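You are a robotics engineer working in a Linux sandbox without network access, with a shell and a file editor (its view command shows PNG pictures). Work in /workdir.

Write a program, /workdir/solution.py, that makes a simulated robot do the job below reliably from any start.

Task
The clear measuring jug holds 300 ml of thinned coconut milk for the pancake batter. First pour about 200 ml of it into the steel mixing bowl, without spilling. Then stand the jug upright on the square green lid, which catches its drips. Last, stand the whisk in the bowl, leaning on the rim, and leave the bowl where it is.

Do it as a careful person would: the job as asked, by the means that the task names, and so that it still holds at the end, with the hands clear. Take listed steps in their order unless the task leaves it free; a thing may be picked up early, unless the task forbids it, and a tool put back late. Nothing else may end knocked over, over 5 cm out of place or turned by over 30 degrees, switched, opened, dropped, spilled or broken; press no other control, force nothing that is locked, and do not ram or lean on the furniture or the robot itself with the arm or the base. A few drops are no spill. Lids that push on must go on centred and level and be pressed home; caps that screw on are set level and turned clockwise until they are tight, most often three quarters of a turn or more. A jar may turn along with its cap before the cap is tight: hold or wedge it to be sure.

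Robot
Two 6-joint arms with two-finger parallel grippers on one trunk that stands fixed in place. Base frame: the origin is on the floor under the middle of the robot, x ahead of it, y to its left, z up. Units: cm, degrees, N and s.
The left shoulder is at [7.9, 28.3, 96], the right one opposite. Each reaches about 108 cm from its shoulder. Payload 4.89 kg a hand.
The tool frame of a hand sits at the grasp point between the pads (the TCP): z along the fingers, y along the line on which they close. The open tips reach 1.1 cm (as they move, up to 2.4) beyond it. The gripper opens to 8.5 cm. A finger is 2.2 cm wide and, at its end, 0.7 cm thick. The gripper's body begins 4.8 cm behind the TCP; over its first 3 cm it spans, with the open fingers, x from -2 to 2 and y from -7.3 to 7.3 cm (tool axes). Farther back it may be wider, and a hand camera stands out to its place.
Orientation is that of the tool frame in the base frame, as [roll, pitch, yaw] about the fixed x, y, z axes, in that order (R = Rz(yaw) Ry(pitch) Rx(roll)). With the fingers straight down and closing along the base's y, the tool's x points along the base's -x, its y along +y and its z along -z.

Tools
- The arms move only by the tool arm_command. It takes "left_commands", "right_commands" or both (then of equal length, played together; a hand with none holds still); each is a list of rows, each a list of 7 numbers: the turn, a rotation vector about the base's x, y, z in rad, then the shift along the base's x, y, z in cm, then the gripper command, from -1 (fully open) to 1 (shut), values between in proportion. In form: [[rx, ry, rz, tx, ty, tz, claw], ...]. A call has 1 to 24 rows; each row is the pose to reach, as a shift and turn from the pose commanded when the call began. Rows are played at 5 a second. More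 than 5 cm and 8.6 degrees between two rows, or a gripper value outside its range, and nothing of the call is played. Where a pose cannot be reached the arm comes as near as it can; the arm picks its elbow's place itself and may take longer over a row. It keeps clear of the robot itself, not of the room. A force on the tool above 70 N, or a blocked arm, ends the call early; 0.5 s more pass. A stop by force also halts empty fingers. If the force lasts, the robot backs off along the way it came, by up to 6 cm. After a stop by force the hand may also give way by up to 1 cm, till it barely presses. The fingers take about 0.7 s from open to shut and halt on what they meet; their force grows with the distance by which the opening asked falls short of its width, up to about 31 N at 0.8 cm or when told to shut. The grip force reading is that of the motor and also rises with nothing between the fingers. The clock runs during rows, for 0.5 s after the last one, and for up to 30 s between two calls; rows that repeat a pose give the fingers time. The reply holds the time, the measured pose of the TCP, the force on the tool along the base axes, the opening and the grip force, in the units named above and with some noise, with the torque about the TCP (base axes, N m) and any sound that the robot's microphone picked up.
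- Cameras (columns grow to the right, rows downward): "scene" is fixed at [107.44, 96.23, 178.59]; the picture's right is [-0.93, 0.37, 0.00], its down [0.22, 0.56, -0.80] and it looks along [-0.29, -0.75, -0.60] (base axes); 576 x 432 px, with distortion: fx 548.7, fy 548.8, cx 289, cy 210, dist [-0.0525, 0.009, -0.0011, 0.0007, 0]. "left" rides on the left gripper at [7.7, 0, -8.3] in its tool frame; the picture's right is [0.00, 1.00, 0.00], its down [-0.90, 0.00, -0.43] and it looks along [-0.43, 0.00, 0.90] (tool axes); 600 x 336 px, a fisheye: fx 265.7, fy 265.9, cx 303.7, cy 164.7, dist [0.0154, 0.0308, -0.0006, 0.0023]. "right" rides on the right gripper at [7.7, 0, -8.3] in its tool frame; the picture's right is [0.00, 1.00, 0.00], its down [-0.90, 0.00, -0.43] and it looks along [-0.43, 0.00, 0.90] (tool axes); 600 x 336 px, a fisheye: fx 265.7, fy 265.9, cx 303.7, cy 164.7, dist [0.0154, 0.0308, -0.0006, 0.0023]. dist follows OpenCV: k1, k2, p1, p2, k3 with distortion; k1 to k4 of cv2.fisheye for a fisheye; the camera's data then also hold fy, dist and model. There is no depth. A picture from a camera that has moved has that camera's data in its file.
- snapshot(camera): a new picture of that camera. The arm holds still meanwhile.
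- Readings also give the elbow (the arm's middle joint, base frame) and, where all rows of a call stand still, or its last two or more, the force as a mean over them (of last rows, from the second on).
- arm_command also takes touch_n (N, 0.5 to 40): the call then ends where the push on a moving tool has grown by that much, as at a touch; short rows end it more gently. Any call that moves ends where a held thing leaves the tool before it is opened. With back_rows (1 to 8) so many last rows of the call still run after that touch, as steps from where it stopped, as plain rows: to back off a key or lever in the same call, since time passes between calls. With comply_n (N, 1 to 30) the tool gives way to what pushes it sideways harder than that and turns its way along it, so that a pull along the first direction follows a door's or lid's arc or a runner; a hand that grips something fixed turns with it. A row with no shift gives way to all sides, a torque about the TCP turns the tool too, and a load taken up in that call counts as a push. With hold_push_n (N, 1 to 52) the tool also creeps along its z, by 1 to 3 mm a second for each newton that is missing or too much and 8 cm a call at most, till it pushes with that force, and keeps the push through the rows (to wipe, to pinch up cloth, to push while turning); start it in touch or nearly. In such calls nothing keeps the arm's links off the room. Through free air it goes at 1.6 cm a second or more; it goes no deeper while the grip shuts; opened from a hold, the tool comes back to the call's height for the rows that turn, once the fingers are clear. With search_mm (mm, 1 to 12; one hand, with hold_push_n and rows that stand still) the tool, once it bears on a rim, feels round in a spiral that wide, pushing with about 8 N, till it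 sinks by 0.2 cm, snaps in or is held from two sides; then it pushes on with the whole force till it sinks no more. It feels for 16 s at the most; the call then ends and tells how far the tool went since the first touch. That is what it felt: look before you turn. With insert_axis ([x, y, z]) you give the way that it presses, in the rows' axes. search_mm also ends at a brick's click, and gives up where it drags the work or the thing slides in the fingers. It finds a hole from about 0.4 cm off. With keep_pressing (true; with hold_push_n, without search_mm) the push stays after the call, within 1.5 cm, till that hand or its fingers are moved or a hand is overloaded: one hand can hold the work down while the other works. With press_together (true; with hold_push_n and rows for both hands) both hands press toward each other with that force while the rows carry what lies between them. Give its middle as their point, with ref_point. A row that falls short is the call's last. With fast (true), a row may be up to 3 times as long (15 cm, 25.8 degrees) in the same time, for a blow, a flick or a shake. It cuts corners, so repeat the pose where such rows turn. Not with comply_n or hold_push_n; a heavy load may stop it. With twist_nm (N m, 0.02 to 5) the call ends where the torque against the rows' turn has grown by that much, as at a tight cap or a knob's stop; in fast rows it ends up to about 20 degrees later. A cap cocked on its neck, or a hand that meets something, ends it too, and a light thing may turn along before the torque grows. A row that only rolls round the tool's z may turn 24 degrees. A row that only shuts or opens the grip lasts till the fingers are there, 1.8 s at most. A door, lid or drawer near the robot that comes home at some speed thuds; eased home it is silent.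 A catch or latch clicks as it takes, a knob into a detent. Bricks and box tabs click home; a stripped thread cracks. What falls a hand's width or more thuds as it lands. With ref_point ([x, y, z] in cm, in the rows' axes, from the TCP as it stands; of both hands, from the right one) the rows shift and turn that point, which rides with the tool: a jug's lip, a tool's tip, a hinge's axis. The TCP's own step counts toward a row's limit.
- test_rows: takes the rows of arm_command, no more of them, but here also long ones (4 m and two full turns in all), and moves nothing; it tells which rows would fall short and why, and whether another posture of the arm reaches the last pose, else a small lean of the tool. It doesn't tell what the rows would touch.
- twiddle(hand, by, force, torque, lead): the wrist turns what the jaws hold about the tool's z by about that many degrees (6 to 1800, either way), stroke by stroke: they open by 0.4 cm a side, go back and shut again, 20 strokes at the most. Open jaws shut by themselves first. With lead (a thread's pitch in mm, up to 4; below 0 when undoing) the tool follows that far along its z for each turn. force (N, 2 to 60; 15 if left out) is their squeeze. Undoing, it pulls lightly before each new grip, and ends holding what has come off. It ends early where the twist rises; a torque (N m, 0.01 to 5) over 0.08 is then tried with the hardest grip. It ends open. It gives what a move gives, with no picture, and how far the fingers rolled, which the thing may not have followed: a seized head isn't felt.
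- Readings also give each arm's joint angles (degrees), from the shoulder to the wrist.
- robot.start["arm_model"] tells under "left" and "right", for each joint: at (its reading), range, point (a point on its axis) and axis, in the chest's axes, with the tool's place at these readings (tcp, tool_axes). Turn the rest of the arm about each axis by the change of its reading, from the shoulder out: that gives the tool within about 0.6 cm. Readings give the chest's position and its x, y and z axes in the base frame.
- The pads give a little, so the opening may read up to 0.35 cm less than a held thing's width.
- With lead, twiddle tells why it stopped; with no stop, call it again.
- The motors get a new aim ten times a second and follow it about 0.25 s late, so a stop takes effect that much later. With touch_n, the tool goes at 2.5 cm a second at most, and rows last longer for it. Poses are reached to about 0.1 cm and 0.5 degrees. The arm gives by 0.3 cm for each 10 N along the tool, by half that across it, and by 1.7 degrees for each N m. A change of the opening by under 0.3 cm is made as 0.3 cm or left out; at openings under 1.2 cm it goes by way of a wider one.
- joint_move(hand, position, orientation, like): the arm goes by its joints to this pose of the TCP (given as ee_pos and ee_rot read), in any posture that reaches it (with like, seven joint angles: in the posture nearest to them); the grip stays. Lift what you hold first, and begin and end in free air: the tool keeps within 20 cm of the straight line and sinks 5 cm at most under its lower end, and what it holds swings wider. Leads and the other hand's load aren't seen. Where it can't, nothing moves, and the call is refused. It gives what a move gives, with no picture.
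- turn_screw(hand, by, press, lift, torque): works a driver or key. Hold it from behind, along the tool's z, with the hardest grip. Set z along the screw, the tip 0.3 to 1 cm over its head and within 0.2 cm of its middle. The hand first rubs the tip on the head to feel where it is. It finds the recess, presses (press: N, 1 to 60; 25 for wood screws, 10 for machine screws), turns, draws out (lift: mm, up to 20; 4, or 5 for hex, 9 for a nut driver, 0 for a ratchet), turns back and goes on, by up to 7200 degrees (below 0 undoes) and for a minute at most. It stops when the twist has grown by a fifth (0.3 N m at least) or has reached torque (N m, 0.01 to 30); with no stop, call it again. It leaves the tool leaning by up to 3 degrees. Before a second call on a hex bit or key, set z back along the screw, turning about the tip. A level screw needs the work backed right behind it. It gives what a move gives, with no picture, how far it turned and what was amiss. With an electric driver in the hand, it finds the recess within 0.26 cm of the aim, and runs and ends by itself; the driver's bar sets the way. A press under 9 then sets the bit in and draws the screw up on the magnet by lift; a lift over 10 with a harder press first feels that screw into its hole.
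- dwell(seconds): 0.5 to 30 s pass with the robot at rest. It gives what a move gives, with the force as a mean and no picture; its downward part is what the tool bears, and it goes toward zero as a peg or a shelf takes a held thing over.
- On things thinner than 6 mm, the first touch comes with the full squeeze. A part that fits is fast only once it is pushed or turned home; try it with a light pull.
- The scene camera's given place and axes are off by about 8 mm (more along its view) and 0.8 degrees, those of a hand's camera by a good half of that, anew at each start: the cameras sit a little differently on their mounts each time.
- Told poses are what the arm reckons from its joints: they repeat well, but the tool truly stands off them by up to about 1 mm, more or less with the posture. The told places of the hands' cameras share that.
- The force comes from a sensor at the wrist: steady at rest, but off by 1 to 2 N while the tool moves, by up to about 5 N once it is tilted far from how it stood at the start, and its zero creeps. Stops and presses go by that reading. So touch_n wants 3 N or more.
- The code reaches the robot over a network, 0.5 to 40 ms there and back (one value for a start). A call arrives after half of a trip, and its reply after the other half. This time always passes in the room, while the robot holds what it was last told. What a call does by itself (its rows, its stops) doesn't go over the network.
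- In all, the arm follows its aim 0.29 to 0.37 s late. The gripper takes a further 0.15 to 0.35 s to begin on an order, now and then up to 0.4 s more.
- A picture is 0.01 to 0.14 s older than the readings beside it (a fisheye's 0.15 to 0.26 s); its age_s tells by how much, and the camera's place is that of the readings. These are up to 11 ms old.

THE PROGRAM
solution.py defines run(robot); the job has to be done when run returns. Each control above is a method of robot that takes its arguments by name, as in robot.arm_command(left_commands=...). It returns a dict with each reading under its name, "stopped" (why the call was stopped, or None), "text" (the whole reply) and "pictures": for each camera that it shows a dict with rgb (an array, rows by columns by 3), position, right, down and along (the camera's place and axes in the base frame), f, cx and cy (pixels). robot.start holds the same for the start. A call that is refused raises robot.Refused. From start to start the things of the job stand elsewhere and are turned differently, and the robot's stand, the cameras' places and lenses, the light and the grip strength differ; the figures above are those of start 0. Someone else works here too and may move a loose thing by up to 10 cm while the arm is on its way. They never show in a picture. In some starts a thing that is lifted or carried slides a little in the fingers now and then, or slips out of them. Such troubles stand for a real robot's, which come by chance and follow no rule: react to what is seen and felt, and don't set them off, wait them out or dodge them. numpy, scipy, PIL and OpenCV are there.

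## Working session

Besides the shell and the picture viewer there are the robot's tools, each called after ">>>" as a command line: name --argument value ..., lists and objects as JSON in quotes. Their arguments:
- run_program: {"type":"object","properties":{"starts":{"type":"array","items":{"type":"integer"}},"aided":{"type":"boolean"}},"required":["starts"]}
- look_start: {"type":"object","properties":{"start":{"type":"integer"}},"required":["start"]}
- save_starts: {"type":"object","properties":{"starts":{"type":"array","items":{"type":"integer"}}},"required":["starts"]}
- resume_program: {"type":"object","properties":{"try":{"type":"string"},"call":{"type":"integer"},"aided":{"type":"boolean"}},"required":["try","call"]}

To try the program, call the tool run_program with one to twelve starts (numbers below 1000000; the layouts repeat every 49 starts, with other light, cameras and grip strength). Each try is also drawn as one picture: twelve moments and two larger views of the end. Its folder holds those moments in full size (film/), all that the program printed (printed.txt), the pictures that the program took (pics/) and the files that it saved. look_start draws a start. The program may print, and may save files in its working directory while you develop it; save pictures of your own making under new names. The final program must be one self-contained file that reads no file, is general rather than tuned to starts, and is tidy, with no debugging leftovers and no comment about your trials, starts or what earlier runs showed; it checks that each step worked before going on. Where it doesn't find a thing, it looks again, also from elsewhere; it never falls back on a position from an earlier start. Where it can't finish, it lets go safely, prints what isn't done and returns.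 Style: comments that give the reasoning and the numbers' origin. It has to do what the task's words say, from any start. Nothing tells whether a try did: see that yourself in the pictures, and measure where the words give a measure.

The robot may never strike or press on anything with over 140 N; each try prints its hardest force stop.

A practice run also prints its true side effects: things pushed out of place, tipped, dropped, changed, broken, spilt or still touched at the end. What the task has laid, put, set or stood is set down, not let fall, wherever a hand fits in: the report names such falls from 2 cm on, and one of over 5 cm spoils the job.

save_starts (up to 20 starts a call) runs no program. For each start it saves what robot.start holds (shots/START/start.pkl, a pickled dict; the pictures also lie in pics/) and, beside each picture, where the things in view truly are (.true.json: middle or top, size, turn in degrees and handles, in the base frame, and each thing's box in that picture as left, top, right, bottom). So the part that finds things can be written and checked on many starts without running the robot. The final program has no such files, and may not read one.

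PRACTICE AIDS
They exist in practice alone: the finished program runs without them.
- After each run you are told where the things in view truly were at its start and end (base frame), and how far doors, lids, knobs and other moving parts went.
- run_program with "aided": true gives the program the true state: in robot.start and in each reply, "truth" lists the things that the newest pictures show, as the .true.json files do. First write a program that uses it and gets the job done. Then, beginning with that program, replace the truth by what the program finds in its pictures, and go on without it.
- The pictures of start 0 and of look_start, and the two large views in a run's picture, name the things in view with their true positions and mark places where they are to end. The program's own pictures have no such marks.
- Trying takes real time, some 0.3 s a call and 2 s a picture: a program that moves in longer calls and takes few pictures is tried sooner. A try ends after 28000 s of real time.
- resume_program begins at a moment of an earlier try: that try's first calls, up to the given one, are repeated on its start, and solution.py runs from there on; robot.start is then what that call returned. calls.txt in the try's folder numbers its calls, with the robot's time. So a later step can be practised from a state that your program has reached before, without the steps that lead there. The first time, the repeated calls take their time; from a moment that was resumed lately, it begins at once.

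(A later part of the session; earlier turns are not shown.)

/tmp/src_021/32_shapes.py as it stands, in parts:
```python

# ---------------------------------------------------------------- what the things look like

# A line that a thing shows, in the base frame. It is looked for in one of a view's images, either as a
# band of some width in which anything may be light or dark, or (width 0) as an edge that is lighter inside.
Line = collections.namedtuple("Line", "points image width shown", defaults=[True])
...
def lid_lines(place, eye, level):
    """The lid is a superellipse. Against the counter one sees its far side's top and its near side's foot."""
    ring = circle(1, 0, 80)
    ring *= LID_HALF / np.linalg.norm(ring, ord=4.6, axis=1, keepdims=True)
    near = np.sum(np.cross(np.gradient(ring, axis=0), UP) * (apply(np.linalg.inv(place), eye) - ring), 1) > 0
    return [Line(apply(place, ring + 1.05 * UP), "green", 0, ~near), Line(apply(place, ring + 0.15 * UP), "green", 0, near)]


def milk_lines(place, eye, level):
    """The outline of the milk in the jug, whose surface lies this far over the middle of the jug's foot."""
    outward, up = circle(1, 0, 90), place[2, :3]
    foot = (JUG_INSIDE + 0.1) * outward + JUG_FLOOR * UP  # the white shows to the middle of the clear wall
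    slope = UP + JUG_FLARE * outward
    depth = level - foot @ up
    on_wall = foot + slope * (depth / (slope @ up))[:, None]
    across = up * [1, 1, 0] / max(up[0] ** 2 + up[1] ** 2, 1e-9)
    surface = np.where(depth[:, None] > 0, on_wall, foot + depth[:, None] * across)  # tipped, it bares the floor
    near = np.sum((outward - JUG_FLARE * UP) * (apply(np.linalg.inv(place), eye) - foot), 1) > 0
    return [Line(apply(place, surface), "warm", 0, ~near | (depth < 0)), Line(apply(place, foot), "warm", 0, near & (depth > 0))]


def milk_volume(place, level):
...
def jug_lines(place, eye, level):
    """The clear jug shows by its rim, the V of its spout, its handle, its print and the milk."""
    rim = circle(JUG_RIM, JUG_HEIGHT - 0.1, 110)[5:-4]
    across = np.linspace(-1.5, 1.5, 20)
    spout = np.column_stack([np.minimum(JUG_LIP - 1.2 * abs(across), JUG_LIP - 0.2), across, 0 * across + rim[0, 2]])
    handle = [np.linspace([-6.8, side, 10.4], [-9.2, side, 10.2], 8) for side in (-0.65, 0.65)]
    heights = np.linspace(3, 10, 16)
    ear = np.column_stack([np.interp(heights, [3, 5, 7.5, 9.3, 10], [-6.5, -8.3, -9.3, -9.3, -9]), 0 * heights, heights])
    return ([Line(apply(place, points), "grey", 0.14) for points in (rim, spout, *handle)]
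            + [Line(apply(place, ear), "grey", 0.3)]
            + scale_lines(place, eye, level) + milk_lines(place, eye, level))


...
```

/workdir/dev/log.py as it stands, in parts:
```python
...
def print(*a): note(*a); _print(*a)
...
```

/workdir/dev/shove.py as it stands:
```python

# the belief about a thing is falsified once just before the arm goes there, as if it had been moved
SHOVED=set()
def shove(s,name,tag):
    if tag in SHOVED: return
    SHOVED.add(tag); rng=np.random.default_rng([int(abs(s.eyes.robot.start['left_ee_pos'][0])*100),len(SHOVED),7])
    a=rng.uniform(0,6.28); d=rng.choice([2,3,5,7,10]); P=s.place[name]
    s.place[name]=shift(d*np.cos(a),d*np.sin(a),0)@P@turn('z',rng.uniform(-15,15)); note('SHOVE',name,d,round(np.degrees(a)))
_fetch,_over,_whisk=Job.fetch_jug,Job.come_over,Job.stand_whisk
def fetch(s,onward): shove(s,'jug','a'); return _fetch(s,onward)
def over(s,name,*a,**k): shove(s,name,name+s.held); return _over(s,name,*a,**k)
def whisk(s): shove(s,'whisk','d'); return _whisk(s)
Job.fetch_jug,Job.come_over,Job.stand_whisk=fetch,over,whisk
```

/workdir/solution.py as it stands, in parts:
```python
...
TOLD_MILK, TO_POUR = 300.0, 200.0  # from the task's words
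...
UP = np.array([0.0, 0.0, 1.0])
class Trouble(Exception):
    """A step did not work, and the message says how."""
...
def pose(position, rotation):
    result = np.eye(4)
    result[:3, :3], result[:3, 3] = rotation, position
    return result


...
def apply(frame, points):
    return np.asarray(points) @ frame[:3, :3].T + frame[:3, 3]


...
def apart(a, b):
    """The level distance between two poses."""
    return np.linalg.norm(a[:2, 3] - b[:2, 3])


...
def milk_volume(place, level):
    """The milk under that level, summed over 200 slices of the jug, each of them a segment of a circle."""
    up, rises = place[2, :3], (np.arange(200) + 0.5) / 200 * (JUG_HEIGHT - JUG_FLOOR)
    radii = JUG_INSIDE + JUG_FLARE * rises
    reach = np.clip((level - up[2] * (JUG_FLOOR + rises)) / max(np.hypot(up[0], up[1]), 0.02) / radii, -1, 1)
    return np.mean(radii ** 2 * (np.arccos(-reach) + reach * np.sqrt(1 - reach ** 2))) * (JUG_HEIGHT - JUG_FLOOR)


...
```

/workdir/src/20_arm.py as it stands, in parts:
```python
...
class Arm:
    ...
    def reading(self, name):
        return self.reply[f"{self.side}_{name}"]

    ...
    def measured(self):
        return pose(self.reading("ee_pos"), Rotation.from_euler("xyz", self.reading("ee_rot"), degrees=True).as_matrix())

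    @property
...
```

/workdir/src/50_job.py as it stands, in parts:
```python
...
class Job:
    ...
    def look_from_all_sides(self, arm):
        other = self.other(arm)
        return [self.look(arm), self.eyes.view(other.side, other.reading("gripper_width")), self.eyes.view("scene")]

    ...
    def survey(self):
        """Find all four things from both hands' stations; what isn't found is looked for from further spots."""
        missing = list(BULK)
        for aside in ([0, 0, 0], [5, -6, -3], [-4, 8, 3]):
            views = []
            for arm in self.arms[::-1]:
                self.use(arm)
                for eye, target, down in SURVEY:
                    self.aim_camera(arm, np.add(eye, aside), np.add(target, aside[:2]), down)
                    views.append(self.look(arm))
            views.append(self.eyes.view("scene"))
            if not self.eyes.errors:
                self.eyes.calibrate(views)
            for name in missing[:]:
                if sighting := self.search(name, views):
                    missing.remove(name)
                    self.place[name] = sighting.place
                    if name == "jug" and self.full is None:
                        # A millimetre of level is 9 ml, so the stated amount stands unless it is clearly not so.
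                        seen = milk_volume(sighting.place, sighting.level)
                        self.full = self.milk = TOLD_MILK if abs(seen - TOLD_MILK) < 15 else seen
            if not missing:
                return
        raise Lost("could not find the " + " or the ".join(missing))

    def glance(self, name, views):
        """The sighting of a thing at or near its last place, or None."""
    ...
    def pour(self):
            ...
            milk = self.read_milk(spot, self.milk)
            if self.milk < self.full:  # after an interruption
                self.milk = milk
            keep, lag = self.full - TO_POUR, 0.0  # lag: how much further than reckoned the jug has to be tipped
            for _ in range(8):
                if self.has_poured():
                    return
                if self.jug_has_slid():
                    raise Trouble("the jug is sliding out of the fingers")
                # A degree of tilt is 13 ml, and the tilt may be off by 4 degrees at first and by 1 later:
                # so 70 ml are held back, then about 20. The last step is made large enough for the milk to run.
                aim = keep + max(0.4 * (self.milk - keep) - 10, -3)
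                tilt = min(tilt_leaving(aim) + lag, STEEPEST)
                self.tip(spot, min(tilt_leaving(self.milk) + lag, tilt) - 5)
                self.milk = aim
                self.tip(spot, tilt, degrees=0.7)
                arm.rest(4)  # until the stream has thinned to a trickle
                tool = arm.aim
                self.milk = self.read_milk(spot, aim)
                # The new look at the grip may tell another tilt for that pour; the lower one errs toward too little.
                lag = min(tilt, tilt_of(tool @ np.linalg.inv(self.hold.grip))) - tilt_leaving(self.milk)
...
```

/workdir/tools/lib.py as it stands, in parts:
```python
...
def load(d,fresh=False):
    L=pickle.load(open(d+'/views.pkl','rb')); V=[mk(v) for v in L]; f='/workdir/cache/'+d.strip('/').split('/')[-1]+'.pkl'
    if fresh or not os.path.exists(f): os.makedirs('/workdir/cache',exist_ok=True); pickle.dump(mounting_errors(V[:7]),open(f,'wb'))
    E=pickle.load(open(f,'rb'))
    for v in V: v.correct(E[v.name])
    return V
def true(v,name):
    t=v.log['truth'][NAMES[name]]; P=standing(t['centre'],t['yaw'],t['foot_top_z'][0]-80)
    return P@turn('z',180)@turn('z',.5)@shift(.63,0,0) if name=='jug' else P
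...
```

```bash
cd /workdir && python3 - <<'EOF'
def sub(f,a,b):
    s=open(f).read(); assert s.count(a)==1,(f,a,s.count(a)); open(f,'w').write(s.replace(a,b))
sub('src/20_arm.py','''        return pose(self.reading("ee_pos"), Rotation.from_euler("xyz", self.reading("ee_rot"), degrees=True).as_matrix())
''','''        rotation = Rotation.from_euler("xyz", self.reading("ee_rot"), degrees=True)
        return pose(self.reading("ee_pos"), rotation.as_matrix())
''')
sub('src/32_shapes.py','''    return [Line(apply(place, ring + 1.05 * UP), "green", 0, ~near), Line(apply(place, ring + 0.15 * UP), "green", 0, near)]
''','''    return [Line(apply(place, ring + 1.05 * UP), "green", 0, ~near),
            Line(apply(place, ring + 0.15 * UP), "green", 0, near)]
''')
sub('src/32_shapes.py','''    return [Line(apply(place, surface), "warm", 0, ~near | (depth < 0)), Line(apply(place, foot), "warm", 0, near & (depth > 0))]
''','''    return [Line(apply(place, surface), "warm", 0, ~near | (depth < 0)),
            Line(apply(place, foot), "warm", 0, near & (depth > 0))]
''')
sub('src/32_shapes.py','''    ear = np.column_stack([np.interp(heights, [3, 5, 7.5, 9.3, 10], [-6.5, -8.3, -9.3, -9.3, -9]), 0 * heights, heights])
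''','''    bow = np.interp(heights, [3, 5, 7.5, 9.3, 10], [-6.5, -8.3, -9.3, -9.3, -9])
    ear = np.column_stack([bow, 0 * heights, heights])
''')
sub('src/32_shapes.py','''# ---------------------------------------------------------------- what the things look like

''','''# ---------------------------------------------------------------- what the things look like
# Each shape gives the lines that a thing shows to an eye; their figures are the utensils' own measures.

''')
EOF
cat src/*.py dev/log.py dev/shove.py > solution.py; python3 -c "import ast;ast.parse(open('solution.py').read())"
```

```text
(no output)
```

>>> run_program --starts '[58,74,51,53,60,65,70,85]' --aided true

```text
start 58: the program ran to its end; ended at 333 s after 204 calls; force stops 0; side effects: none; picture: runs/027_start58/film.png
truly, at the start (base frame, cm): measuring jug middle [83.8, 3.1, 86.3], turned -87.0 degrees; steel mixing bowl middle [89.2, 36.9, 85.7], turned -123.0 degrees; green tub lid middle [56.1, -25.0, 80.5], turned -91.0 degrees; whisk middle [54.1, 16.1, 82.7], turned 108.0 degrees; mixing bowl top [89.2, 36.9, 80.4], turned -123.0 degrees
truly, at the end (base frame, cm): measuring jug middle [55.8, -25.5, 87.0], turned -136.0 degrees; steel mixing bowl middle [89.2, 36.9, 85.7], turned -123.0 degrees; green tub lid middle [56.1, -25.0, 80.5], turned -91.0 degrees; whisk middle [93.3, 32.7, 90.0], turned 135.0 degrees; mixing bowl top [89.2, 36.9, 80.4], turned -123.0 degrees
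Done, with 199 ml poured.
time 333.1 cpu 60 calls 204

start 74: the program ran to its end; ended at 330 s after 201 calls; force stops 0; side effects: none; picture: runs/027_start74/film.png
truly, at the start (base frame, cm): measuring jug middle [83.0, -4.4, 86.3], turned -176.0 degrees; steel mixing bowl middle [84.1, 31.4, 85.7], turned -50.0 degrees; green tub lid middle [71.2, -24.9, 80.5], turned 29.0 degrees; whisk middle [59.6, -1.1, 82.7], turned -74.0 degrees; mixing bowl top [84.1, 31.4, 80.4], turned -50.0 degrees
truly, at the end (base frame, cm): measuring jug middle [70.6, -25.2, 87.0], turned -163.0 degrees; steel mixing bowl middle [84.1, 31.4, 85.7], turned -50.0 degrees; green tub lid middle [71.2, -24.9, 80.5], turned 29.0 degrees; whisk middle [81.3, 36.5, 90.1], turned -60.0 degrees; mixing bowl top [84.1, 31.4, 80.4], turned -50.0 degrees
truly, parts that move: kitchen scale tare button slides from 0 (shut) to 2 (open) mm: -0 at the start, -0 to -0 on the way, -0 at the end
Done, with 205 ml poured.
time 329.5 cpu 59 calls 201

start 51: the program ran to its end; ended at 354 s after 208 calls; force stops 0; side effects: none; picture: runs/027_start51/film.png
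truly, at the start (base frame, cm): measuring jug middle [83.6, -21.9, 86.3], turned 93.0 degrees; steel mixing bowl middle [87.0, 21.3, 85.7], turned 155.0 degrees; green tub lid middle [59.2, -29.9, 80.5], turned 14.0 degrees; whisk middle [58.3, 9.7, 82.7], turned 70.0 degrees; mixing bowl top [87.0, 21.3, 80.4], turned 155.0 degrees
truly, at the end (base frame, cm): measuring jug middle [59.9, -30.2, 87.0], turned -17.0 degrees; steel mixing bowl middle [87.0, 21.3, 85.7], turned 155.0 degrees; green tub lid middle [59.2, -30.0, 80.5], turned 14.0 degrees; whisk middle [87.0, 15.5, 90.1], turned 90.0 degrees; mixing bowl top [87.0, 21.3, 80.4], turned 155.0 degrees
truly, parts that move: kitchen scale tare button slides from 0 (shut) to 2 (open) mm: -0 at the start, -0 to -0 on the way, -0 at the end
Done, with 194 ml poured.
time 354.3 cpu 59 calls 208

start 53: the program ran to its end; ended at 324 s after 201 calls; force stops 0; side effects: none; picture: runs/027_start53/film.png
truly, at the start (base frame, cm): measuring jug middle [87.1, 2.5, 86.3], turned -160.0 degrees; steel mixing bowl middle [86.2, 37.3, 85.7], turned -119.0 degrees; green tub lid middle [58.2, -23.2, 80.5], turned -14.0 degrees; whisk middle [58.2, 17.9, 82.7], turned 68.0 degrees; mixing bowl top [86.2, 37.3, 80.4], turned -119.0 degrees
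truly, at the end (base frame, cm): measuring jug middle [57.8, -23.4, 87.0], turned -163.0 degrees; steel mixing bowl middle [86.2, 37.3, 85.7], turned -119.0 degrees; green tub lid middle [58.3, -23.3, 80.5], turned -14.0 degrees; whisk middle [87.8, 31.9, 90.1], turned 103.0 degrees; mixing bowl top [86.2, 37.3, 80.4], turned -119.0 degrees
Done, with 202 ml poured.
time 324.1 cpu 57 calls 201

start 60: the program ran to its end; ended at 400 s after 239 calls; force stops 0; side effects: none; picture: runs/027_start60/film.png
truly, at the start (base frame, cm): measuring jug middle [85.9, -21.2, 86.3], turned -108.0 degrees; steel mixing bowl middle [94.6, 14.3, 85.7], turned -176.0 degrees; green tub lid middle [65.5, -26.7, 80.5], turned 46.0 degrees; whisk middle [67.0, 8.7, 82.7], turned 76.0 degrees; mixing bowl top [94.6, 14.3, 80.4], turned -176.0 degrees
truly, at the end (base frame, cm): measuring jug middle [65.0, -26.6, 87.0], turned 148.0 degrees; steel mixing bowl middle [94.6, 14.3, 85.7], turned -176.0 degrees; green tub lid middle [65.6, -26.8, 80.5], turned 46.0 degrees; whisk middle [99.7, 11.4, 90.0], turned 149.0 degrees; mixing bowl top [94.6, 14.3, 80.4], turned -176.0 degrees
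truly, parts that move: kitchen scale tare button slides from 0 (shut) to 2 (open) mm: -0 at the start, -0 to -0 on the way, -0 at the end
Done, with 201 ml poured.
time 399.8 cpu 65 calls 239

start 65: the program ran to its end; ended at 339 s after 205 calls; force stops 0; side effects: none; picture: runs/027_start65/film.png
truly, at the start (base frame, cm): measuring jug middle [83.9, -2.3, 86.3], turned -100.0 degrees; steel mixing bowl middle [88.6, 35.3, 85.7], turned -47.0 degrees; green tub lid middle [57.4, -39.3, 80.5], turned -94.0 degrees; whisk middle [60.1, 1.1, 82.7], turned -24.0 degrees; mixing bowl top [88.6, 35.3, 80.4], turned -47.0 degrees
truly, at the end (base frame, cm): measuring jug middle [56.6, -39.5, 87.0], turned -163.0 degrees; steel mixing bowl middle [88.6, 35.6, 85.7], turned -47.0 degrees; green tub lid middle [57.4, -39.3, 80.5], turned -94.0 degrees; whisk middle [88.6, 30.0, 90.1], turned 91.0 degrees; mixing bowl top [88.6, 35.6, 80.4], turned -47.0 degrees
truly, parts that move: kitchen scale tare button slides from 0 (shut) to 2 (open) mm: -0 at the start, -0 to -0 on the way, -0 at the end
Done, with 201 ml poured.
time 338.7 cpu 60 calls 205

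start 70: the program ran to its end; ended at 373 s after 216 calls; force stops 0; side effects: none; picture: runs/027_start70/film.png
truly, at the start (base frame, cm): measuring jug middle [84.1, -20.5, 86.3], turned 59.0 degrees; steel mixing bowl middle [97.0, 20.7, 85.7], turned -152.0 degrees; green tub lid middle [64.0, -40.5, 80.5], turned -142.0 degrees; whisk middle [56.7, 4.7, 82.7], turned -104.0 degrees; mixing bowl top [97.0, 20.7, 80.4], turned -152.0 degrees
truly, at the end (base frame, cm): measuring jug middle [64.7, -40.0, 87.0], turned 43.0 degrees; steel mixing bowl middle [97.0, 20.7, 85.7], turned -152.0 degrees; green tub lid middle [64.1, -40.5, 80.5], turned -143.0 degrees; whisk middle [92.2, 23.8, 90.0], turned -32.0 degrees; mixing bowl top [97.0, 20.7, 80.4], turned -152.0 degrees
truly, parts that move: kitchen scale tare button slides from 0 (shut) to 2 (open) mm: -0 at the start, -0 to -0 on the way, -0 at the end
Done, with 203 ml poured.
time 372.8 cpu 59 calls 216

start 85: the program ran to its end; ended at 490 s after 288 calls; force stops 0; side effects: none; picture: runs/027_start85/film.png
truly, at the start (base frame, cm): measuring jug middle [92.8, -25.1, 86.3], turned -128.0 degrees; steel mixing bowl middle [89.1, 14.4, 85.7], turned -85.0 degrees; green tub lid middle [67.4, -41.1, 80.5], turned -96.0 degrees; whisk middle [64.3, -7.0, 82.7], turned 97.0 degrees; mixing bowl top [89.1, 14.4, 80.4], turned -85.0 degrees
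truly, at the end (base frame, cm): measuring jug middle [67.3, -41.8, 87.0], turned -92.0 degrees; steel mixing bowl middle [89.1, 14.4, 85.7], turned -85.0 degrees; green tub lid middle [67.4, -41.1, 80.5], turned -96.0 degrees; whisk middle [91.8, 9.2, 90.0], turned 119.0 degrees; mixing bowl top [89.1, 14.4, 80.4], turned -85.0 degrees
truly, parts that move: kitchen scale tare button slides from 0 (shut) to 2 (open) mm: -0 at the start, -0 to -0 on the way, -0 at the end; kitchen timer dial turns from 0 (shut) to 355 (open) degrees: 0 at the start, 0 to 0 on the way, 0 at the end
Trouble: the left arm cannot take the jug there.
Done, with 196 ml poured.
time 489.9 cpu 80 calls 288
```

```bash
cd /workdir && cat src/*.py > solution.py && python3 -c "import ast;ast.parse(open('solution.py').read())" && cut -c1-170 runs/027_start85/log.txt
```

```text
  24 see bowl v0+7 0.79 err [-0.17 -0.08  0.  ] h+0 tilt 0.0/0
  24 see lid v0+7 0.94 err [-0.2  -0.08  0.05] h-0 tilt 0.0/0
  24 see jug v0+7 0.49 err [-0.2  -0.06 -0.05] h+2 tilt 0.0/0 311ml
  24 see jug v0+7 0.49 err [-0.2  -0.05 -0.05] h+1 tilt 0.0/0 311ml
  24 see whisk v0+7 0.41 err [-0.22 -0.11  0.  ] h+0 tilt 0.0/0
SHOVE jug 7 283
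  34 see jug v7+3 0.09 NO err [ 1.33 -7.82 -0.05] h+2 tilt 0.0/0 276ml
  34 see jug v7+3 0.47 err [ 0.14  0.89 -0.05] h-117 tilt 0.0/0 302ml
  59 see bowl v10+7 0.76 err [-0.19 -0.06  0.  ] h+0 tilt 0.0/0
  59 see bowl v10+7 0.76 err [-0.19 -0.07  0.  ] h+0 tilt 0.0/0
  59 see lid v10+7 0.94 err [-0.16 -0.07  0.05] h-0 tilt 0.0/0
  59 see lid v10+7 0.94 err [-0.17 -0.07  0.05] h-0 tilt 0.0/0
  59 see jug v10+7 0.06 NO err [ 0.59 -8.17 -0.05] h-1 tilt 0.0/0 284ml
  59 see jug v10+7 0.50 err [-0.16 -0.06 -0.05] h+1 tilt 0.0/0 306ml
  59 see jug v10+7 0.51 err [-0.15 -0.05 -0.05] h+1 tilt 0.0/0 306ml
  59 see whisk v10+7 0.40 err [-0.19 -0.14  0.  ] h+0 tilt 0.0/0
  59 see whisk v10+7 0.40 err [-0.17 -0.14  0.  ] h+0 tilt 0.0/0
  69 see jug v17+3 0.50 err [-0.04 -0.17 -0.05] h+0 tilt 0.0/0 295ml
  69 see jug v17+3 0.49 err [ 0.08  0.91 -0.05] h-117 tilt 0.0/0 295ml
  76 held jug v20 0.60 err [-0.09 -0.19 -0.03] h-0 tilt 0.6/0 was 0.0 slid -0.1 w0.48 294ml exp 300 F [0.3, -0.5, -3.9]
  82 held jug v21 0.62 err [-0.06 -0.12 -0.04] h+0 tilt 0.6/1 was 0.0 slid -0.0 w0.48 302ml exp 300 F [-0.1, -0.8, -3.8]
   stop 84 stopped in row 8 (right hand): the force on the tool changed by as muc [-0.1, 0.7, 1.0] [0.6, -0.2, -2.3]
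  90 see jug v22+3 0.54 err [-0.01 -0.17 -0.05] h-1 tilt 0.0/0 293ml
  90 see jug v22+3 0.54 err [-0.01 -0.17 -0.05] h-1 tilt 0.0/0 293ml
  100 see jug v25+3 0.52 err [-0.15 -0.08 -0.05] h-0 tilt 0.0/0 300ml
  100 see jug v25+3 0.52 err [-0.16 -0.09 -0.05] h+0 tilt 0.0/0 302ml
  107 held jug v28 0.60 err [-0.12  0.14 -0.5 ] h-2 tilt 0.5/1 was 0.0 slid 0.6 w0.71 311ml exp 300 F [-0.2, 1.1, -4.6]
SHOVE bowl 7 91
  113 see bowl v29+3 0.13 NO err [-2.55  6.2   0.  ] h+0 tilt 0.0/0
  113 see bowl v29+3 0.64 err [-0.17 -0.03  0.  ] h+0 tilt 0.0/0
  118 see bowl v32+3 0.82 err [-0.16 -0.05  0.  ] h+0 tilt 0.0/0
  118 see bowl v32+3 0.82 err [-0.16 -0.06  0.  ] h+0 tilt 0.0/0
  124 tipped jug v35 0.55 err [-0.23  0.   -0.32] h-2 tilt 41.2/42 was 42.0 slid 0.3 w0.69 288ml exp 300 F [-0.5, 0.8, -3.1]
  pour at 60.9
  131 tipped jug v36 0.51 err [-0.35  0.07  0.07] h-2 tilt 43.4/43 was 42.0 slid -0.0 w0.71 163ml exp 170 F [-0.1, 1.6, -1.7]
  pour at 64.4
  138 tipped jug v37 0.50 err [-0.36  0.05  0.12] h-3 tilt 42.3/41 was 42.0 slid -0.2 w0.71 128ml exp 115 F [-0.1, 1.1, -1.6]
  pour at 66.6
  145 tipped jug v38 0.51 err [-0.33 -0.02  0.13] h-2 tilt 42.4/41 was 42.0 slid -0.1 w0.71 104ml exp 101 F [-0.6, 1.5, -1.9]
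SHOVE lid 10 231
Trouble: the left arm cannot take the jug there.
  153 held jug v39 0.61 err [-0.16  0.1  -0.36] h-2 tilt 1.5/1 was 0.0 slid 0.5 w0.69 107ml exp 104 F [-1.0, 1.2, -1.9]
   stop 155 stopped in row 10 (left hand): the force on the tool changed by as muc [-0.6, 1.0, -0.4] [0.3, -0.5, 0.8]
  183 see bowl v40+7 0.66 err [-0.21 -0.07  0.  ] h+0 tilt 0.0/0
  183 see bowl v40+7 0.66 err [-0.2  -0.07  0.  ] h+0 tilt 0.0/0
  183 see lid v40+7 -0.00 NO err [-6.32 -7.77  0.05] h-13 tilt 0.0/0
  183 see lid v40+7 0.93 err [-0.2  -0.07  0.05] h-0 tilt 0.0/0
  183 see jug v40+7 0.44 err [-0.07 -0.07 -0.05] h-2 tilt 0.0/0 101ml
  183 see jug v40+7 0.45 err [-0.17  0.   -0.05] h+1 tilt 0.0/0 109ml
  183 see jug v40+7 0.45 err [-0.17 -0.   -0.05] h+1 tilt 0.0/0 109ml
  183 see whisk v40+7 0.41 err [-0.16 -0.13  0.  ] h+0 tilt 0.0/0
  183 see whisk v40+7 0.41 err [-0.14 -0.12  0.  ] h+0 tilt 0.0/0
  191 see jug v47+3 0.46 err [-0.08 -0.07 -0.05] h-2 tilt 0.0/0 95ml
  191 see jug v47+3 0.46 err [-0.11 -0.02 -0.05] h+5 tilt 0.0/0 102ml
  198 held jug v50 0.49 err [-0.1  -0.02 -0.14] h-1 tilt 1.0/1 was 0.0 slid -0.0 w0.56 105ml exp 104 F [-0.2, 0.3, -2.5]
  204 see lid v51+3 1.06 err [-0.23 -0.06  0.05] h+0 tilt 0.0/0
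  204 see lid v51+3 1.06 err [-0.23 -0.06  0.05] h+0 tilt 0.0/0
  209 held jug v54 0.54 err [-0.12  0.03 -0.1 ] h+0 tilt 0.5/1 was 0.0 slid -0.1 w0.56 110ml exp 104 F [-0.4, 0.3, -2.5]
   stop 211 stopped in row 8 (right hand): the force on the tool changed by as muc [-0.1, 0.4, 1.3] [0.0, 0.1, -1.5]
  217 see stacked jug v55+3 0.56 err [-0.16  0.   -0.28] h+1 tilt 0.8/0 112ml
  217 see stacked lid v55+3 0.30 err [-0.28 -0.06  0.05] h+0 tilt 0.0/0
SHOVE whisk 10 258
  226 see whisk v58+3 0.07 NO err [-2.39 -8.99  0.  ] h-3 tilt 0.0/0
  226 see whisk v58+3 0.40 err [-0.01 -0.15  0.  ] h+1 tilt 0.0/0
  252 see bowl v61+7 0.66 err [-0.18 -0.06  0.  ] h+0 tilt 0.0/0
  252 see bowl v61+7 0.66 err [-0.18 -0.07  0.  ] h+0 tilt 0.0/0
  252 see stacked lid v61+7 0.33 err [-0.25 -0.09  0.05] h-1 tilt 0.0/0
  252 see stacked jug v61+7 0.56 err [-0.07 -0.11 -0.15] h+2 tilt 1.8/0 103ml
  252 see stacked jug v61+7 0.56 err [-0.07 -0.1  -0.13] h+3 tilt 1.8/0 103ml
  252 see whisk v61+7 0.10 NO err [ 0.04 -9.48  0.  ] h+9 tilt 0.0/0
  252 see whisk v61+7 0.40 err [-0.17 -0.12  0.  ] h+0 tilt 0.0/0
  259 see whisk v68+3 0.34 err [ 0.02 -0.18  0.  ] h+3 tilt 0.0/0
  259 see whisk v68+3 0.34 err [ 0.04 -0.19  0.  ] h+4 tilt 0.0/0
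SHOVE bowl 2 178
  270 see bowl v71+3 0.48 err [-0.09 -0.06  0.  ] h+0 tilt 0.0/0
  270 see bowl v71+3 0.48 err [-0.07 -0.05  0.  ] h+0 tilt 0.0/0
  275 see bowl v74+3 0.48 err [-0.1  -0.04  0.  ] h+0 tilt 0.0/0
  275 see bowl v74+3 0.49 err [-0.1  -0.04  0.  ] h+0 tilt 0.0/0
  286 see bowl v77+3 0.42 err [-0.27 -1.11  0.  ] h+0 tilt 0.0/0
  286 see bowl v77+3 0.43 err [-0.26 -1.09  0.  ] h+0 tilt 0.0/0
  286 see leaning whisk v77+3 0.27 err [0.15 0.17 0.1 ] h+1 tilt 44.2/39
Done, with 196 ml poured.
time 489.9 cpu 80 calls 288
```

View /workdir/runs/027_start85/film.png

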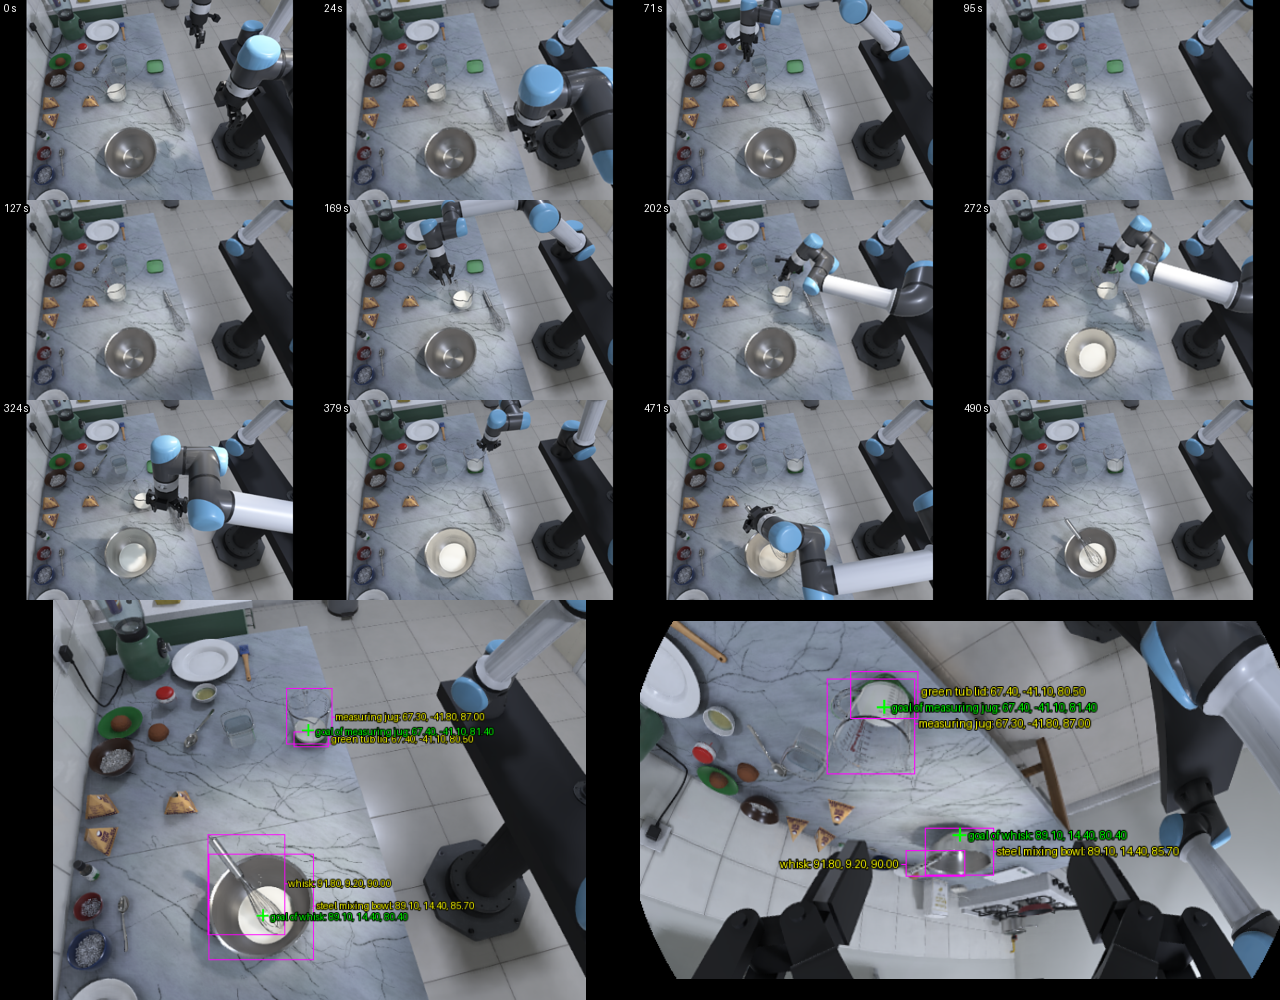

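```bash
cd /workdir && for d in runs/02[013467]_*; do [ -f $d/log.txt ] && echo $d $(grep "see jug v0+7" $d/log.txt | tail -1 | awk '{print $NF}') "|" $(grep -m1 "see jug v[0-9]*+3 0.[345]" $d/log.txt | awk '{print $NF}') "|" $(grep -m1 "held jug" $d/log.txt | grep -o "[0-9]*ml exp.* F.*") "|" $(grep -m1 "tipped jug" $d/log.txt | grep -o "[0-9]*ml"); done; python3 - <<'EOF'
import json
for t in json.load(open('/workdir/shots/3/pics/000_scene.true.json'))['things']:
    if t['name'] in('measuring jug','steel mixing bowl'): print(t)
EOF
```

```text
runs/023_start90 302ml | 299ml | 286ml exp 300 F [2.5, 2.3, -3.4] | 264ml
runs/024_start55 306ml | 300ml | 308ml exp 300 F [0.2, -0.4, -6.3] | 287ml
runs/024_start57 302ml | 298ml | 297ml exp 300 F [1.2, 0.2, -3.9] | 290ml
runs/024_start59 302ml | 292ml | 286ml exp 300 F [0.0, 0.8, -5.1] | 301ml
runs/024_start64 310ml | 310ml | 289ml exp 300 F [-0.2, 0.3, -5.1] | 278ml
runs/024_start68 305ml | 296ml | 299ml exp 300 F [0.1, 0.5, -5.3] | 291ml
runs/024_start71 309ml | 302ml | 295ml exp 300 F [0.1, 0.1, -3.9] | 296ml
runs/024_start73 306ml | 297ml | 314ml exp 300 F [0.4, 0.0, -4.7] | 281ml
runs/024_start97 303ml | 304ml | 304ml exp 300 F [-0.3, 0.6, -2.9] | 302ml
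runs/026_start52 297ml | 306ml | 298ml exp 300 F [-0.6, 1.1, -4.2] | 278ml
runs/026_start56 314ml | 304ml | 294ml exp 300 F [-1.2, -1.3, -3.5] | 273ml
runs/026_start58 300ml | 295ml | 300ml exp 300 F [0.7, -0.4, -4.9] | 266ml
runs/026_start63 302ml | 311ml | 313ml exp 300 F [0.2, -0.1, -6.0] | 286ml
runs/026_start69 308ml | 295ml | 296ml exp 300 F [0.5, -1.3, -5.4] | 280ml
runs/026_start74 303ml | 302ml | 303ml exp 300 F [0.1, 0.5, -4.9] | 286ml
runs/026_start78 300ml | 303ml | 284ml exp 300 F [2.5, -2.7, -5.4] | 280ml
runs/026_start82 300ml | 306ml | 311ml exp 300 F [-3.9, -0.7, -3.6] | 302ml
runs/027_start51 306ml | 297ml | 299ml exp 300 F [-0.9, -0.2, -4.2] | 283ml
runs/027_start53 297ml | 307ml | 283ml exp 300 F [-0.2, 1.1, -4.6] | 290ml
runs/027_start58 301ml | 294ml | 298ml exp 300 F [0.7, -0.7, -5.0] | 277ml
runs/027_start60 301ml | 283ml | 288ml exp 300 F [0.2, 0.4, -5.0] | 277ml
runs/027_start65 307ml | 294ml | 307ml exp 300 F [-0.8, -1.0, -3.7] | 286ml
runs/027_start70 305ml | 300ml | 309ml exp 300 F [1.6, -1.5, -1.3] | 286ml
runs/027_start74 296ml | 305ml | 305ml exp 300 F [-0.1, 0.2, -5.0] | 282ml
runs/027_start85 311ml | 302ml | 294ml exp 300 F [0.3, -0.5, -3.9] | 288ml
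{'name': 'measuring jug', 'centre': [86.3, -10.1, 86.3], 'size': [17.9, 13.2, 12.6], 'yaw': -177.0, 'tilt': 0, 'foot_top_z': [80.0, 92.6], 'handles': [[78.0, -10.4, 88.5]], 'box': [134, 184, 215, 260]}
{'name': 'steel mixing bowl', 'centre': [93.2, 25.1, 85.7], 'size': [23.0, 22.6, 11.5], 'yaw': 139.0, 'tilt': 0, 'foot_top_z': [80.0, 91.5], 'box': [139, 290, 282, 423]}
```

```bash
cd /workdir && python3 - <<'EOF'
def sub(f,a,b):
    s=open(f).read(); assert s.count(a)==1,(f,a,s.count(a)); open(f,'w').write(s.replace(a,b))
sub('src/50_job.py','''                        seen = milk_volume(sighting.place, sighting.level)
                        self.full = self.milk = TOLD_MILK if abs(seen - TOLD_MILK) < 15 else seen
''','''                        off = milk_volume(sighting.place, sighting.level) - TOLD_MILK
                        self.full = self.milk = TOLD_MILK + off * np.interp(abs(off), [12, 24], [0, 1])
''')
sub('src/50_job.py','''                    raise Trouble("the jug is sliding out of the fingers")
''','''                    raise Trouble("the jug is sliding out of the fingers")
                bowl = self.glance("bowl", self.look_from_all_sides(arm))
                if bowl and apart(bowl.place, self.place["bowl"]) > 2.5:  # the stream would still be well inside
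                    raise Trouble("the bowl has been moved")
''')
EOF
sed -i 's/  # the stream would still be well inside/  # less than that does no harm/' src/50_job.py
python3 tools/fake.py 0 0 0 5 | cut -c1-150; cp solution.py solution_clean_prev.py; cat src/*.py dev/log.py > solution.py
```

```text
 0 181s 114 room 2.6 edge -10 cpu 4.1 | jug R 5.6 q6 -155 ->q6 -127 5cm -26 | jug L 3.9 q6 155 ->q6 148 26cm -15 | whisk L 4.3 q6 105 ->q6 3 44cm -93
 5 158s 96 room 1.2 edge -15 cpu 2.1 | jug L 2.5 q6 -131 ->q6 -161 32cm -46 | whisk L 3.7 q6 -108 ->q6 -83 29cm 57
```

>>> run_program --starts '[49,54,67,72,75,77,79,81,83,86]' --aided true

```text
start 49: the program ran to its end; ended at 274 s after 168 calls; force stops 0; side effects: none; picture: runs/028_start49/film.png
truly, at the start (base frame, cm): measuring jug middle [87.0, -11.2, 86.3], turned 40.0 degrees; steel mixing bowl middle [93.0, 20.5, 85.7], turned 114.0 degrees; green tub lid middle [55.8, -13.3, 80.5], turned -90.0 degrees; whisk middle [57.8, 12.6, 82.7], turned -87.0 degrees; mixing bowl top [93.0, 20.5, 80.4], turned 114.0 degrees
truly, at the end (base frame, cm): measuring jug middle [56.7, -13.3, 87.0], turned -2.0 degrees; steel mixing bowl middle [93.0, 20.5, 85.7], turned 114.0 degrees; green tub lid middle [56.0, -13.3, 80.5], turned -90.0 degrees; whisk middle [98.6, 20.0, 90.2], turned 179.0 degrees; mixing bowl top [93.0, 20.5, 80.4], turned 114.0 degrees
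truly, parts that move: kitchen scale tare button slides from 0 (shut) to 2 (open) mm: -0 at the start, -0 to -0 on the way, -0 at the end
Done, with 199 ml poured.
time 274.0 cpu 54 calls 168

start 54: the program ran to its end; ended at 251 s after 151 calls; force stops 0; side effects: none; picture: runs/028_start54/film.png
truly, at the start (base frame, cm): measuring jug middle [94.1, -5.6, 86.3], turned 90.0 degrees; steel mixing bowl middle [87.5, 19.5, 85.7], turned -82.0 degrees; green tub lid middle [76.4, -33.2, 80.5], turned 88.0 degrees; whisk middle [68.2, -10.2, 82.7], turned 33.0 degrees; mixing bowl top [87.5, 19.5, 80.4], turned -82.0 degrees
truly, at the end (base frame, cm): measuring jug middle [76.9, -32.7, 87.0], turned 59.0 degrees; steel mixing bowl middle [87.5, 19.5, 85.7], turned -82.0 degrees; green tub lid middle [76.5, -33.2, 80.5], turned 88.0 degrees; whisk middle [87.5, 13.8, 90.2], turned 89.0 degrees; mixing bowl top [87.5, 19.5, 80.4], turned -82.0 degrees
truly, parts that move: kitchen scale tare button slides from 0 (shut) to 2 (open) mm: -0 at the start, -0 to -0 on the way, -0 at the end
Done, with 204 ml poured.
time 250.5 cpu 46 calls 151

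start 67: the program ran to its end; ended at 228 s after 139 calls; force stops 0; side effects: none; picture: runs/028_start67/film.png
truly, at the start (base frame, cm): measuring jug middle [73.8, -8.2, 86.3], turned 92.0 degrees; steel mixing bowl middle [91.2, 20.8, 85.7], turned -123.0 degrees; green tub lid middle [62.6, -39.4, 80.5], turned 35.0 degrees; whisk middle [51.9, 0.8, 82.7], turned -90.0 degrees; mixing bowl top [91.2, 20.8, 80.4], turned -123.0 degrees
truly, at the end (base frame, cm): measuring jug middle [63.1, -39.5, 87.0], turned -3.0 degrees; steel mixing bowl middle [91.2, 20.8, 85.7], turned -123.0 degrees; green tub lid middle [62.6, -39.4, 80.5], turned 35.0 degrees; whisk middle [95.3, 24.9, 90.1], turned -136.0 degrees; mixing bowl top [91.2, 20.8, 80.4], turned -123.0 degrees
truly, parts that move: kitchen scale tare button slides from 0 (shut) to 2 (open) mm: -0 at the start, -0 to -0 on the way, -0 at the end; kitchen timer dial turns from 0 (shut) to 355 (open) degrees: 0 at the start, 0 to 0 on the way, 0 at the end
Done, with 194 ml poured.
time 228.2 cpu 43 calls 139

start 72: the program ran to its end; ended at 388 s after 235 calls; force stops 0; side effects: none; picture: runs/028_start72/film.png
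truly, at the start (base frame, cm): measuring jug middle [97.1, 3.5, 86.3], turned 131.0 degrees; steel mixing bowl middle [95.0, 36.7, 85.7], turned -162.0 degrees; green tub lid middle [67.6, -29.5, 80.5], turned -5.0 degrees; whisk middle [60.2, 14.0, 82.7], turned 102.0 degrees; mixing bowl top [95.0, 36.7, 80.4], turned -162.0 degrees
truly, at the end (base frame, cm): measuring jug middle [67.2, -29.1, 87.0], turned 120.0 degrees; steel mixing bowl middle [95.0, 36.7, 85.7], turned -162.0 degrees; green tub lid middle [67.6, -29.6, 80.5], turned -5.0 degrees; whisk middle [99.1, 32.5, 90.0], turned 134.0 degrees; mixing bowl top [95.0, 36.7, 80.4], turned -162.0 degrees
Trouble: the left arm stopped: out of reach.
Done, with 199 ml poured.
time 388.2 cpu 70 calls 235

start 75: the program ran to its end; ended at 229 s after 139 calls; force stops 0; side effects: none; picture: runs/028_start75/film.png
truly, at the start (base frame, cm): measuring jug middle [82.0, -2.9, 86.3], turned -52.0 degrees; steel mixing bowl middle [80.1, 43.3, 85.7], turned 109.0 degrees; green tub lid middle [62.5, -31.8, 80.5], turned 80.0 degrees; whisk middle [52.4, 4.0, 82.7], turned -89.0 degrees; mixing bowl top [80.1, 43.3, 80.4], turned 109.0 degrees
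truly, at the end (base frame, cm): measuring jug middle [62.7, -32.5, 87.0], turned -88.0 degrees; steel mixing bowl middle [80.1, 43.3, 85.7], turned 109.0 degrees; green tub lid middle [62.5, -31.8, 80.5], turned 80.0 degrees; whisk middle [77.1, 48.3, 90.0], turned -61.0 degrees; mixing bowl top [80.1, 43.3, 80.4], turned 109.0 degrees
truly, parts that move: kitchen scale tare button slides from 0 (shut) to 2 (open) mm: -0 at the start, -0 to -0 on the way, -0 at the end
Done, with 198 ml poured.
time 228.5 cpu 44 calls 139

start 77: the program ran to its end; ended at 239 s after 147 calls; force stops 0; side effects: none; picture: runs/028_start77/film.png
truly, at the start (base frame, cm): measuring jug middle [82.2, -14.4, 86.3], turned 107.0 degrees; steel mixing bowl middle [77.9, 33.1, 85.7], turned 105.0 degrees; green tub lid middle [57.3, -29.8, 80.5], turned 175.0 degrees; whisk middle [56.3, 2.4, 82.7], turned 78.0 degrees; mixing bowl top [77.9, 33.1, 80.4], turned 105.0 degrees
truly, at the end (base frame, cm): measuring jug middle [56.7, -29.4, 87.0], turned 160.0 degrees; steel mixing bowl middle [77.9, 33.1, 85.7], turned 105.0 degrees; green tub lid middle [57.3, -29.7, 80.5], turned 175.0 degrees; whisk middle [80.7, 28.3, 90.2], turned 122.0 degrees; mixing bowl top [77.9, 33.1, 80.4], turned 105.0 degrees
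Done, with 201 ml poured.
time 239.1 cpu 47 calls 147

start 79: the program ran to its end; ended at 261 s after 156 calls; force stops 0; side effects: none; picture: runs/028_start79/film.png
truly, at the start (base frame, cm): measuring jug middle [81.2, -20.6, 86.3], turned -41.0 degrees; steel mixing bowl middle [91.3, 40.7, 85.7], turned 116.0 degrees; green tub lid middle [62.1, -40.1, 80.5], turned 9.0 degrees; whisk middle [58.7, 11.2, 82.7], turned -118.0 degrees; mixing bowl top [91.3, 40.7, 80.4], turned 116.0 degrees
truly, at the end (base frame, cm): measuring jug middle [61.4, -40.4, 87.0], turned -164.0 degrees; steel mixing bowl middle [91.3, 40.7, 85.7], turned 116.0 degrees; green tub lid middle [62.1, -40.1, 80.5], turned 9.0 degrees; whisk middle [92.8, 46.2, 90.0], turned -104.0 degrees; mixing bowl top [91.3, 40.7, 80.4], turned 116.0 degrees
truly, parts that move: kitchen scale tare button slides from 0 (shut) to 2 (open) mm: -0 at the start, -0 to -0 on the way, -0 at the end
Done, with 192 ml poured.
time 260.9 cpu 51 calls 156

start 81: the program ran to its end; ended at 241 s after 141 calls; force stops 0; side effects: none; picture: runs/028_start81/film.png
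truly, at the start (base frame, cm): measuring jug middle [89.1, -16.8, 86.3], turned 107.0 degrees; steel mixing bowl middle [94.5, 39.4, 85.7], turned -141.0 degrees; green tub lid middle [67.7, -26.3, 80.5], turned -145.0 degrees; whisk middle [57.6, 3.5, 82.7], turned 72.0 degrees; mixing bowl top [94.5, 39.4, 80.4], turned -141.0 degrees
truly, at the end (base frame, cm): measuring jug middle [68.1, -25.8, 87.0], turned 59.0 degrees; steel mixing bowl middle [94.5, 39.4, 85.7], turned -141.0 degrees; green tub lid middle [67.7, -26.3, 80.5], turned -145.0 degrees; whisk middle [97.2, 34.2, 90.0], turned 119.0 degrees; mixing bowl top [94.5, 39.4, 80.4], turned -141.0 degrees
truly, parts that move: kitchen scale tare button slides from 0 (shut) to 2 (open) mm: -0 at the start, -0 to -0 on the way, -0 at the end
Done, with 202 ml poured.
time 240.8 cpu 44 calls 141

start 83: the program ran to its end; ended at 209 s after 133 calls; force stops 0; side effects: none; picture: runs/028_start83/film.png
truly, at the start (base frame, cm): measuring jug middle [76.5, -5.4, 86.3], turned -176.0 degrees; steel mixing bowl middle [75.5, 20.0, 85.7], turned -82.0 degrees; green tub lid middle [61.4, -33.0, 80.5], turned 52.0 degrees; whisk middle [54.7, 7.6, 82.7], turned -95.0 degrees; mixing bowl top [75.5, 20.0, 80.4], turned -82.0 degrees
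truly, at the end (base frame, cm): measuring jug middle [60.7, -33.1, 86.9], turned -178.0 degrees; steel mixing bowl middle [75.5, 20.0, 85.7], turned -82.0 degrees; green tub lid middle [61.3, -33.1, 80.5], turned 52.0 degrees; whisk middle [75.5, 25.8, 90.0], turned -90.0 degrees; mixing bowl top [75.5, 20.0, 80.4], turned -82.0 degrees
truly, parts that move: kitchen scale tare button slides from 0 (shut) to 2 (open) mm: -0 at the start, -0 to -0 on the way, -0 at the end
Done, with 199 ml poured.
time 208.6 cpu 44 calls 133

start 86: the program ran to its end; ended at 227 s after 143 calls; force stops 0; side effects: none; picture: runs/028_start86/film.png
truly, at the start (base frame, cm): measuring jug middle [77.0, -3.9, 86.3], turned -169.0 degrees; steel mixing bowl middle [93.2, 42.7, 85.7], turned -156.0 degrees; green tub lid middle [57.8, -10.7, 80.5], turned 2.0 degrees; whisk middle [65.2, 14.1, 82.7], turned -172.0 degrees; mixing bowl top [93.2, 42.7, 80.4], turned -156.0 degrees
truly, at the end (base frame, cm): measuring jug middle [57.2, -11.2, 87.0], turned -149.0 degrees; steel mixing bowl middle [92.6, 42.3, 85.7], turned -157.0 degrees; green tub lid middle [57.8, -10.8, 80.5], turned 2.0 degrees; whisk middle [97.6, 44.9, 90.2], turned -151.0 degrees; mixing bowl top [92.6, 42.3, 80.4], turned -157.0 degrees
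truly, parts that move: kitchen scale tare button slides from 0 (shut) to 2 (open) mm: -0 at the start, -0 to -0 on the way, -0 at the end
   MOVED steel mixing bowl [93.2, 42.7, 85.7] [92.6, 42.3, 85.7]
Done, with 203 ml poured.
time 227.4 cpu 47 calls 143
```

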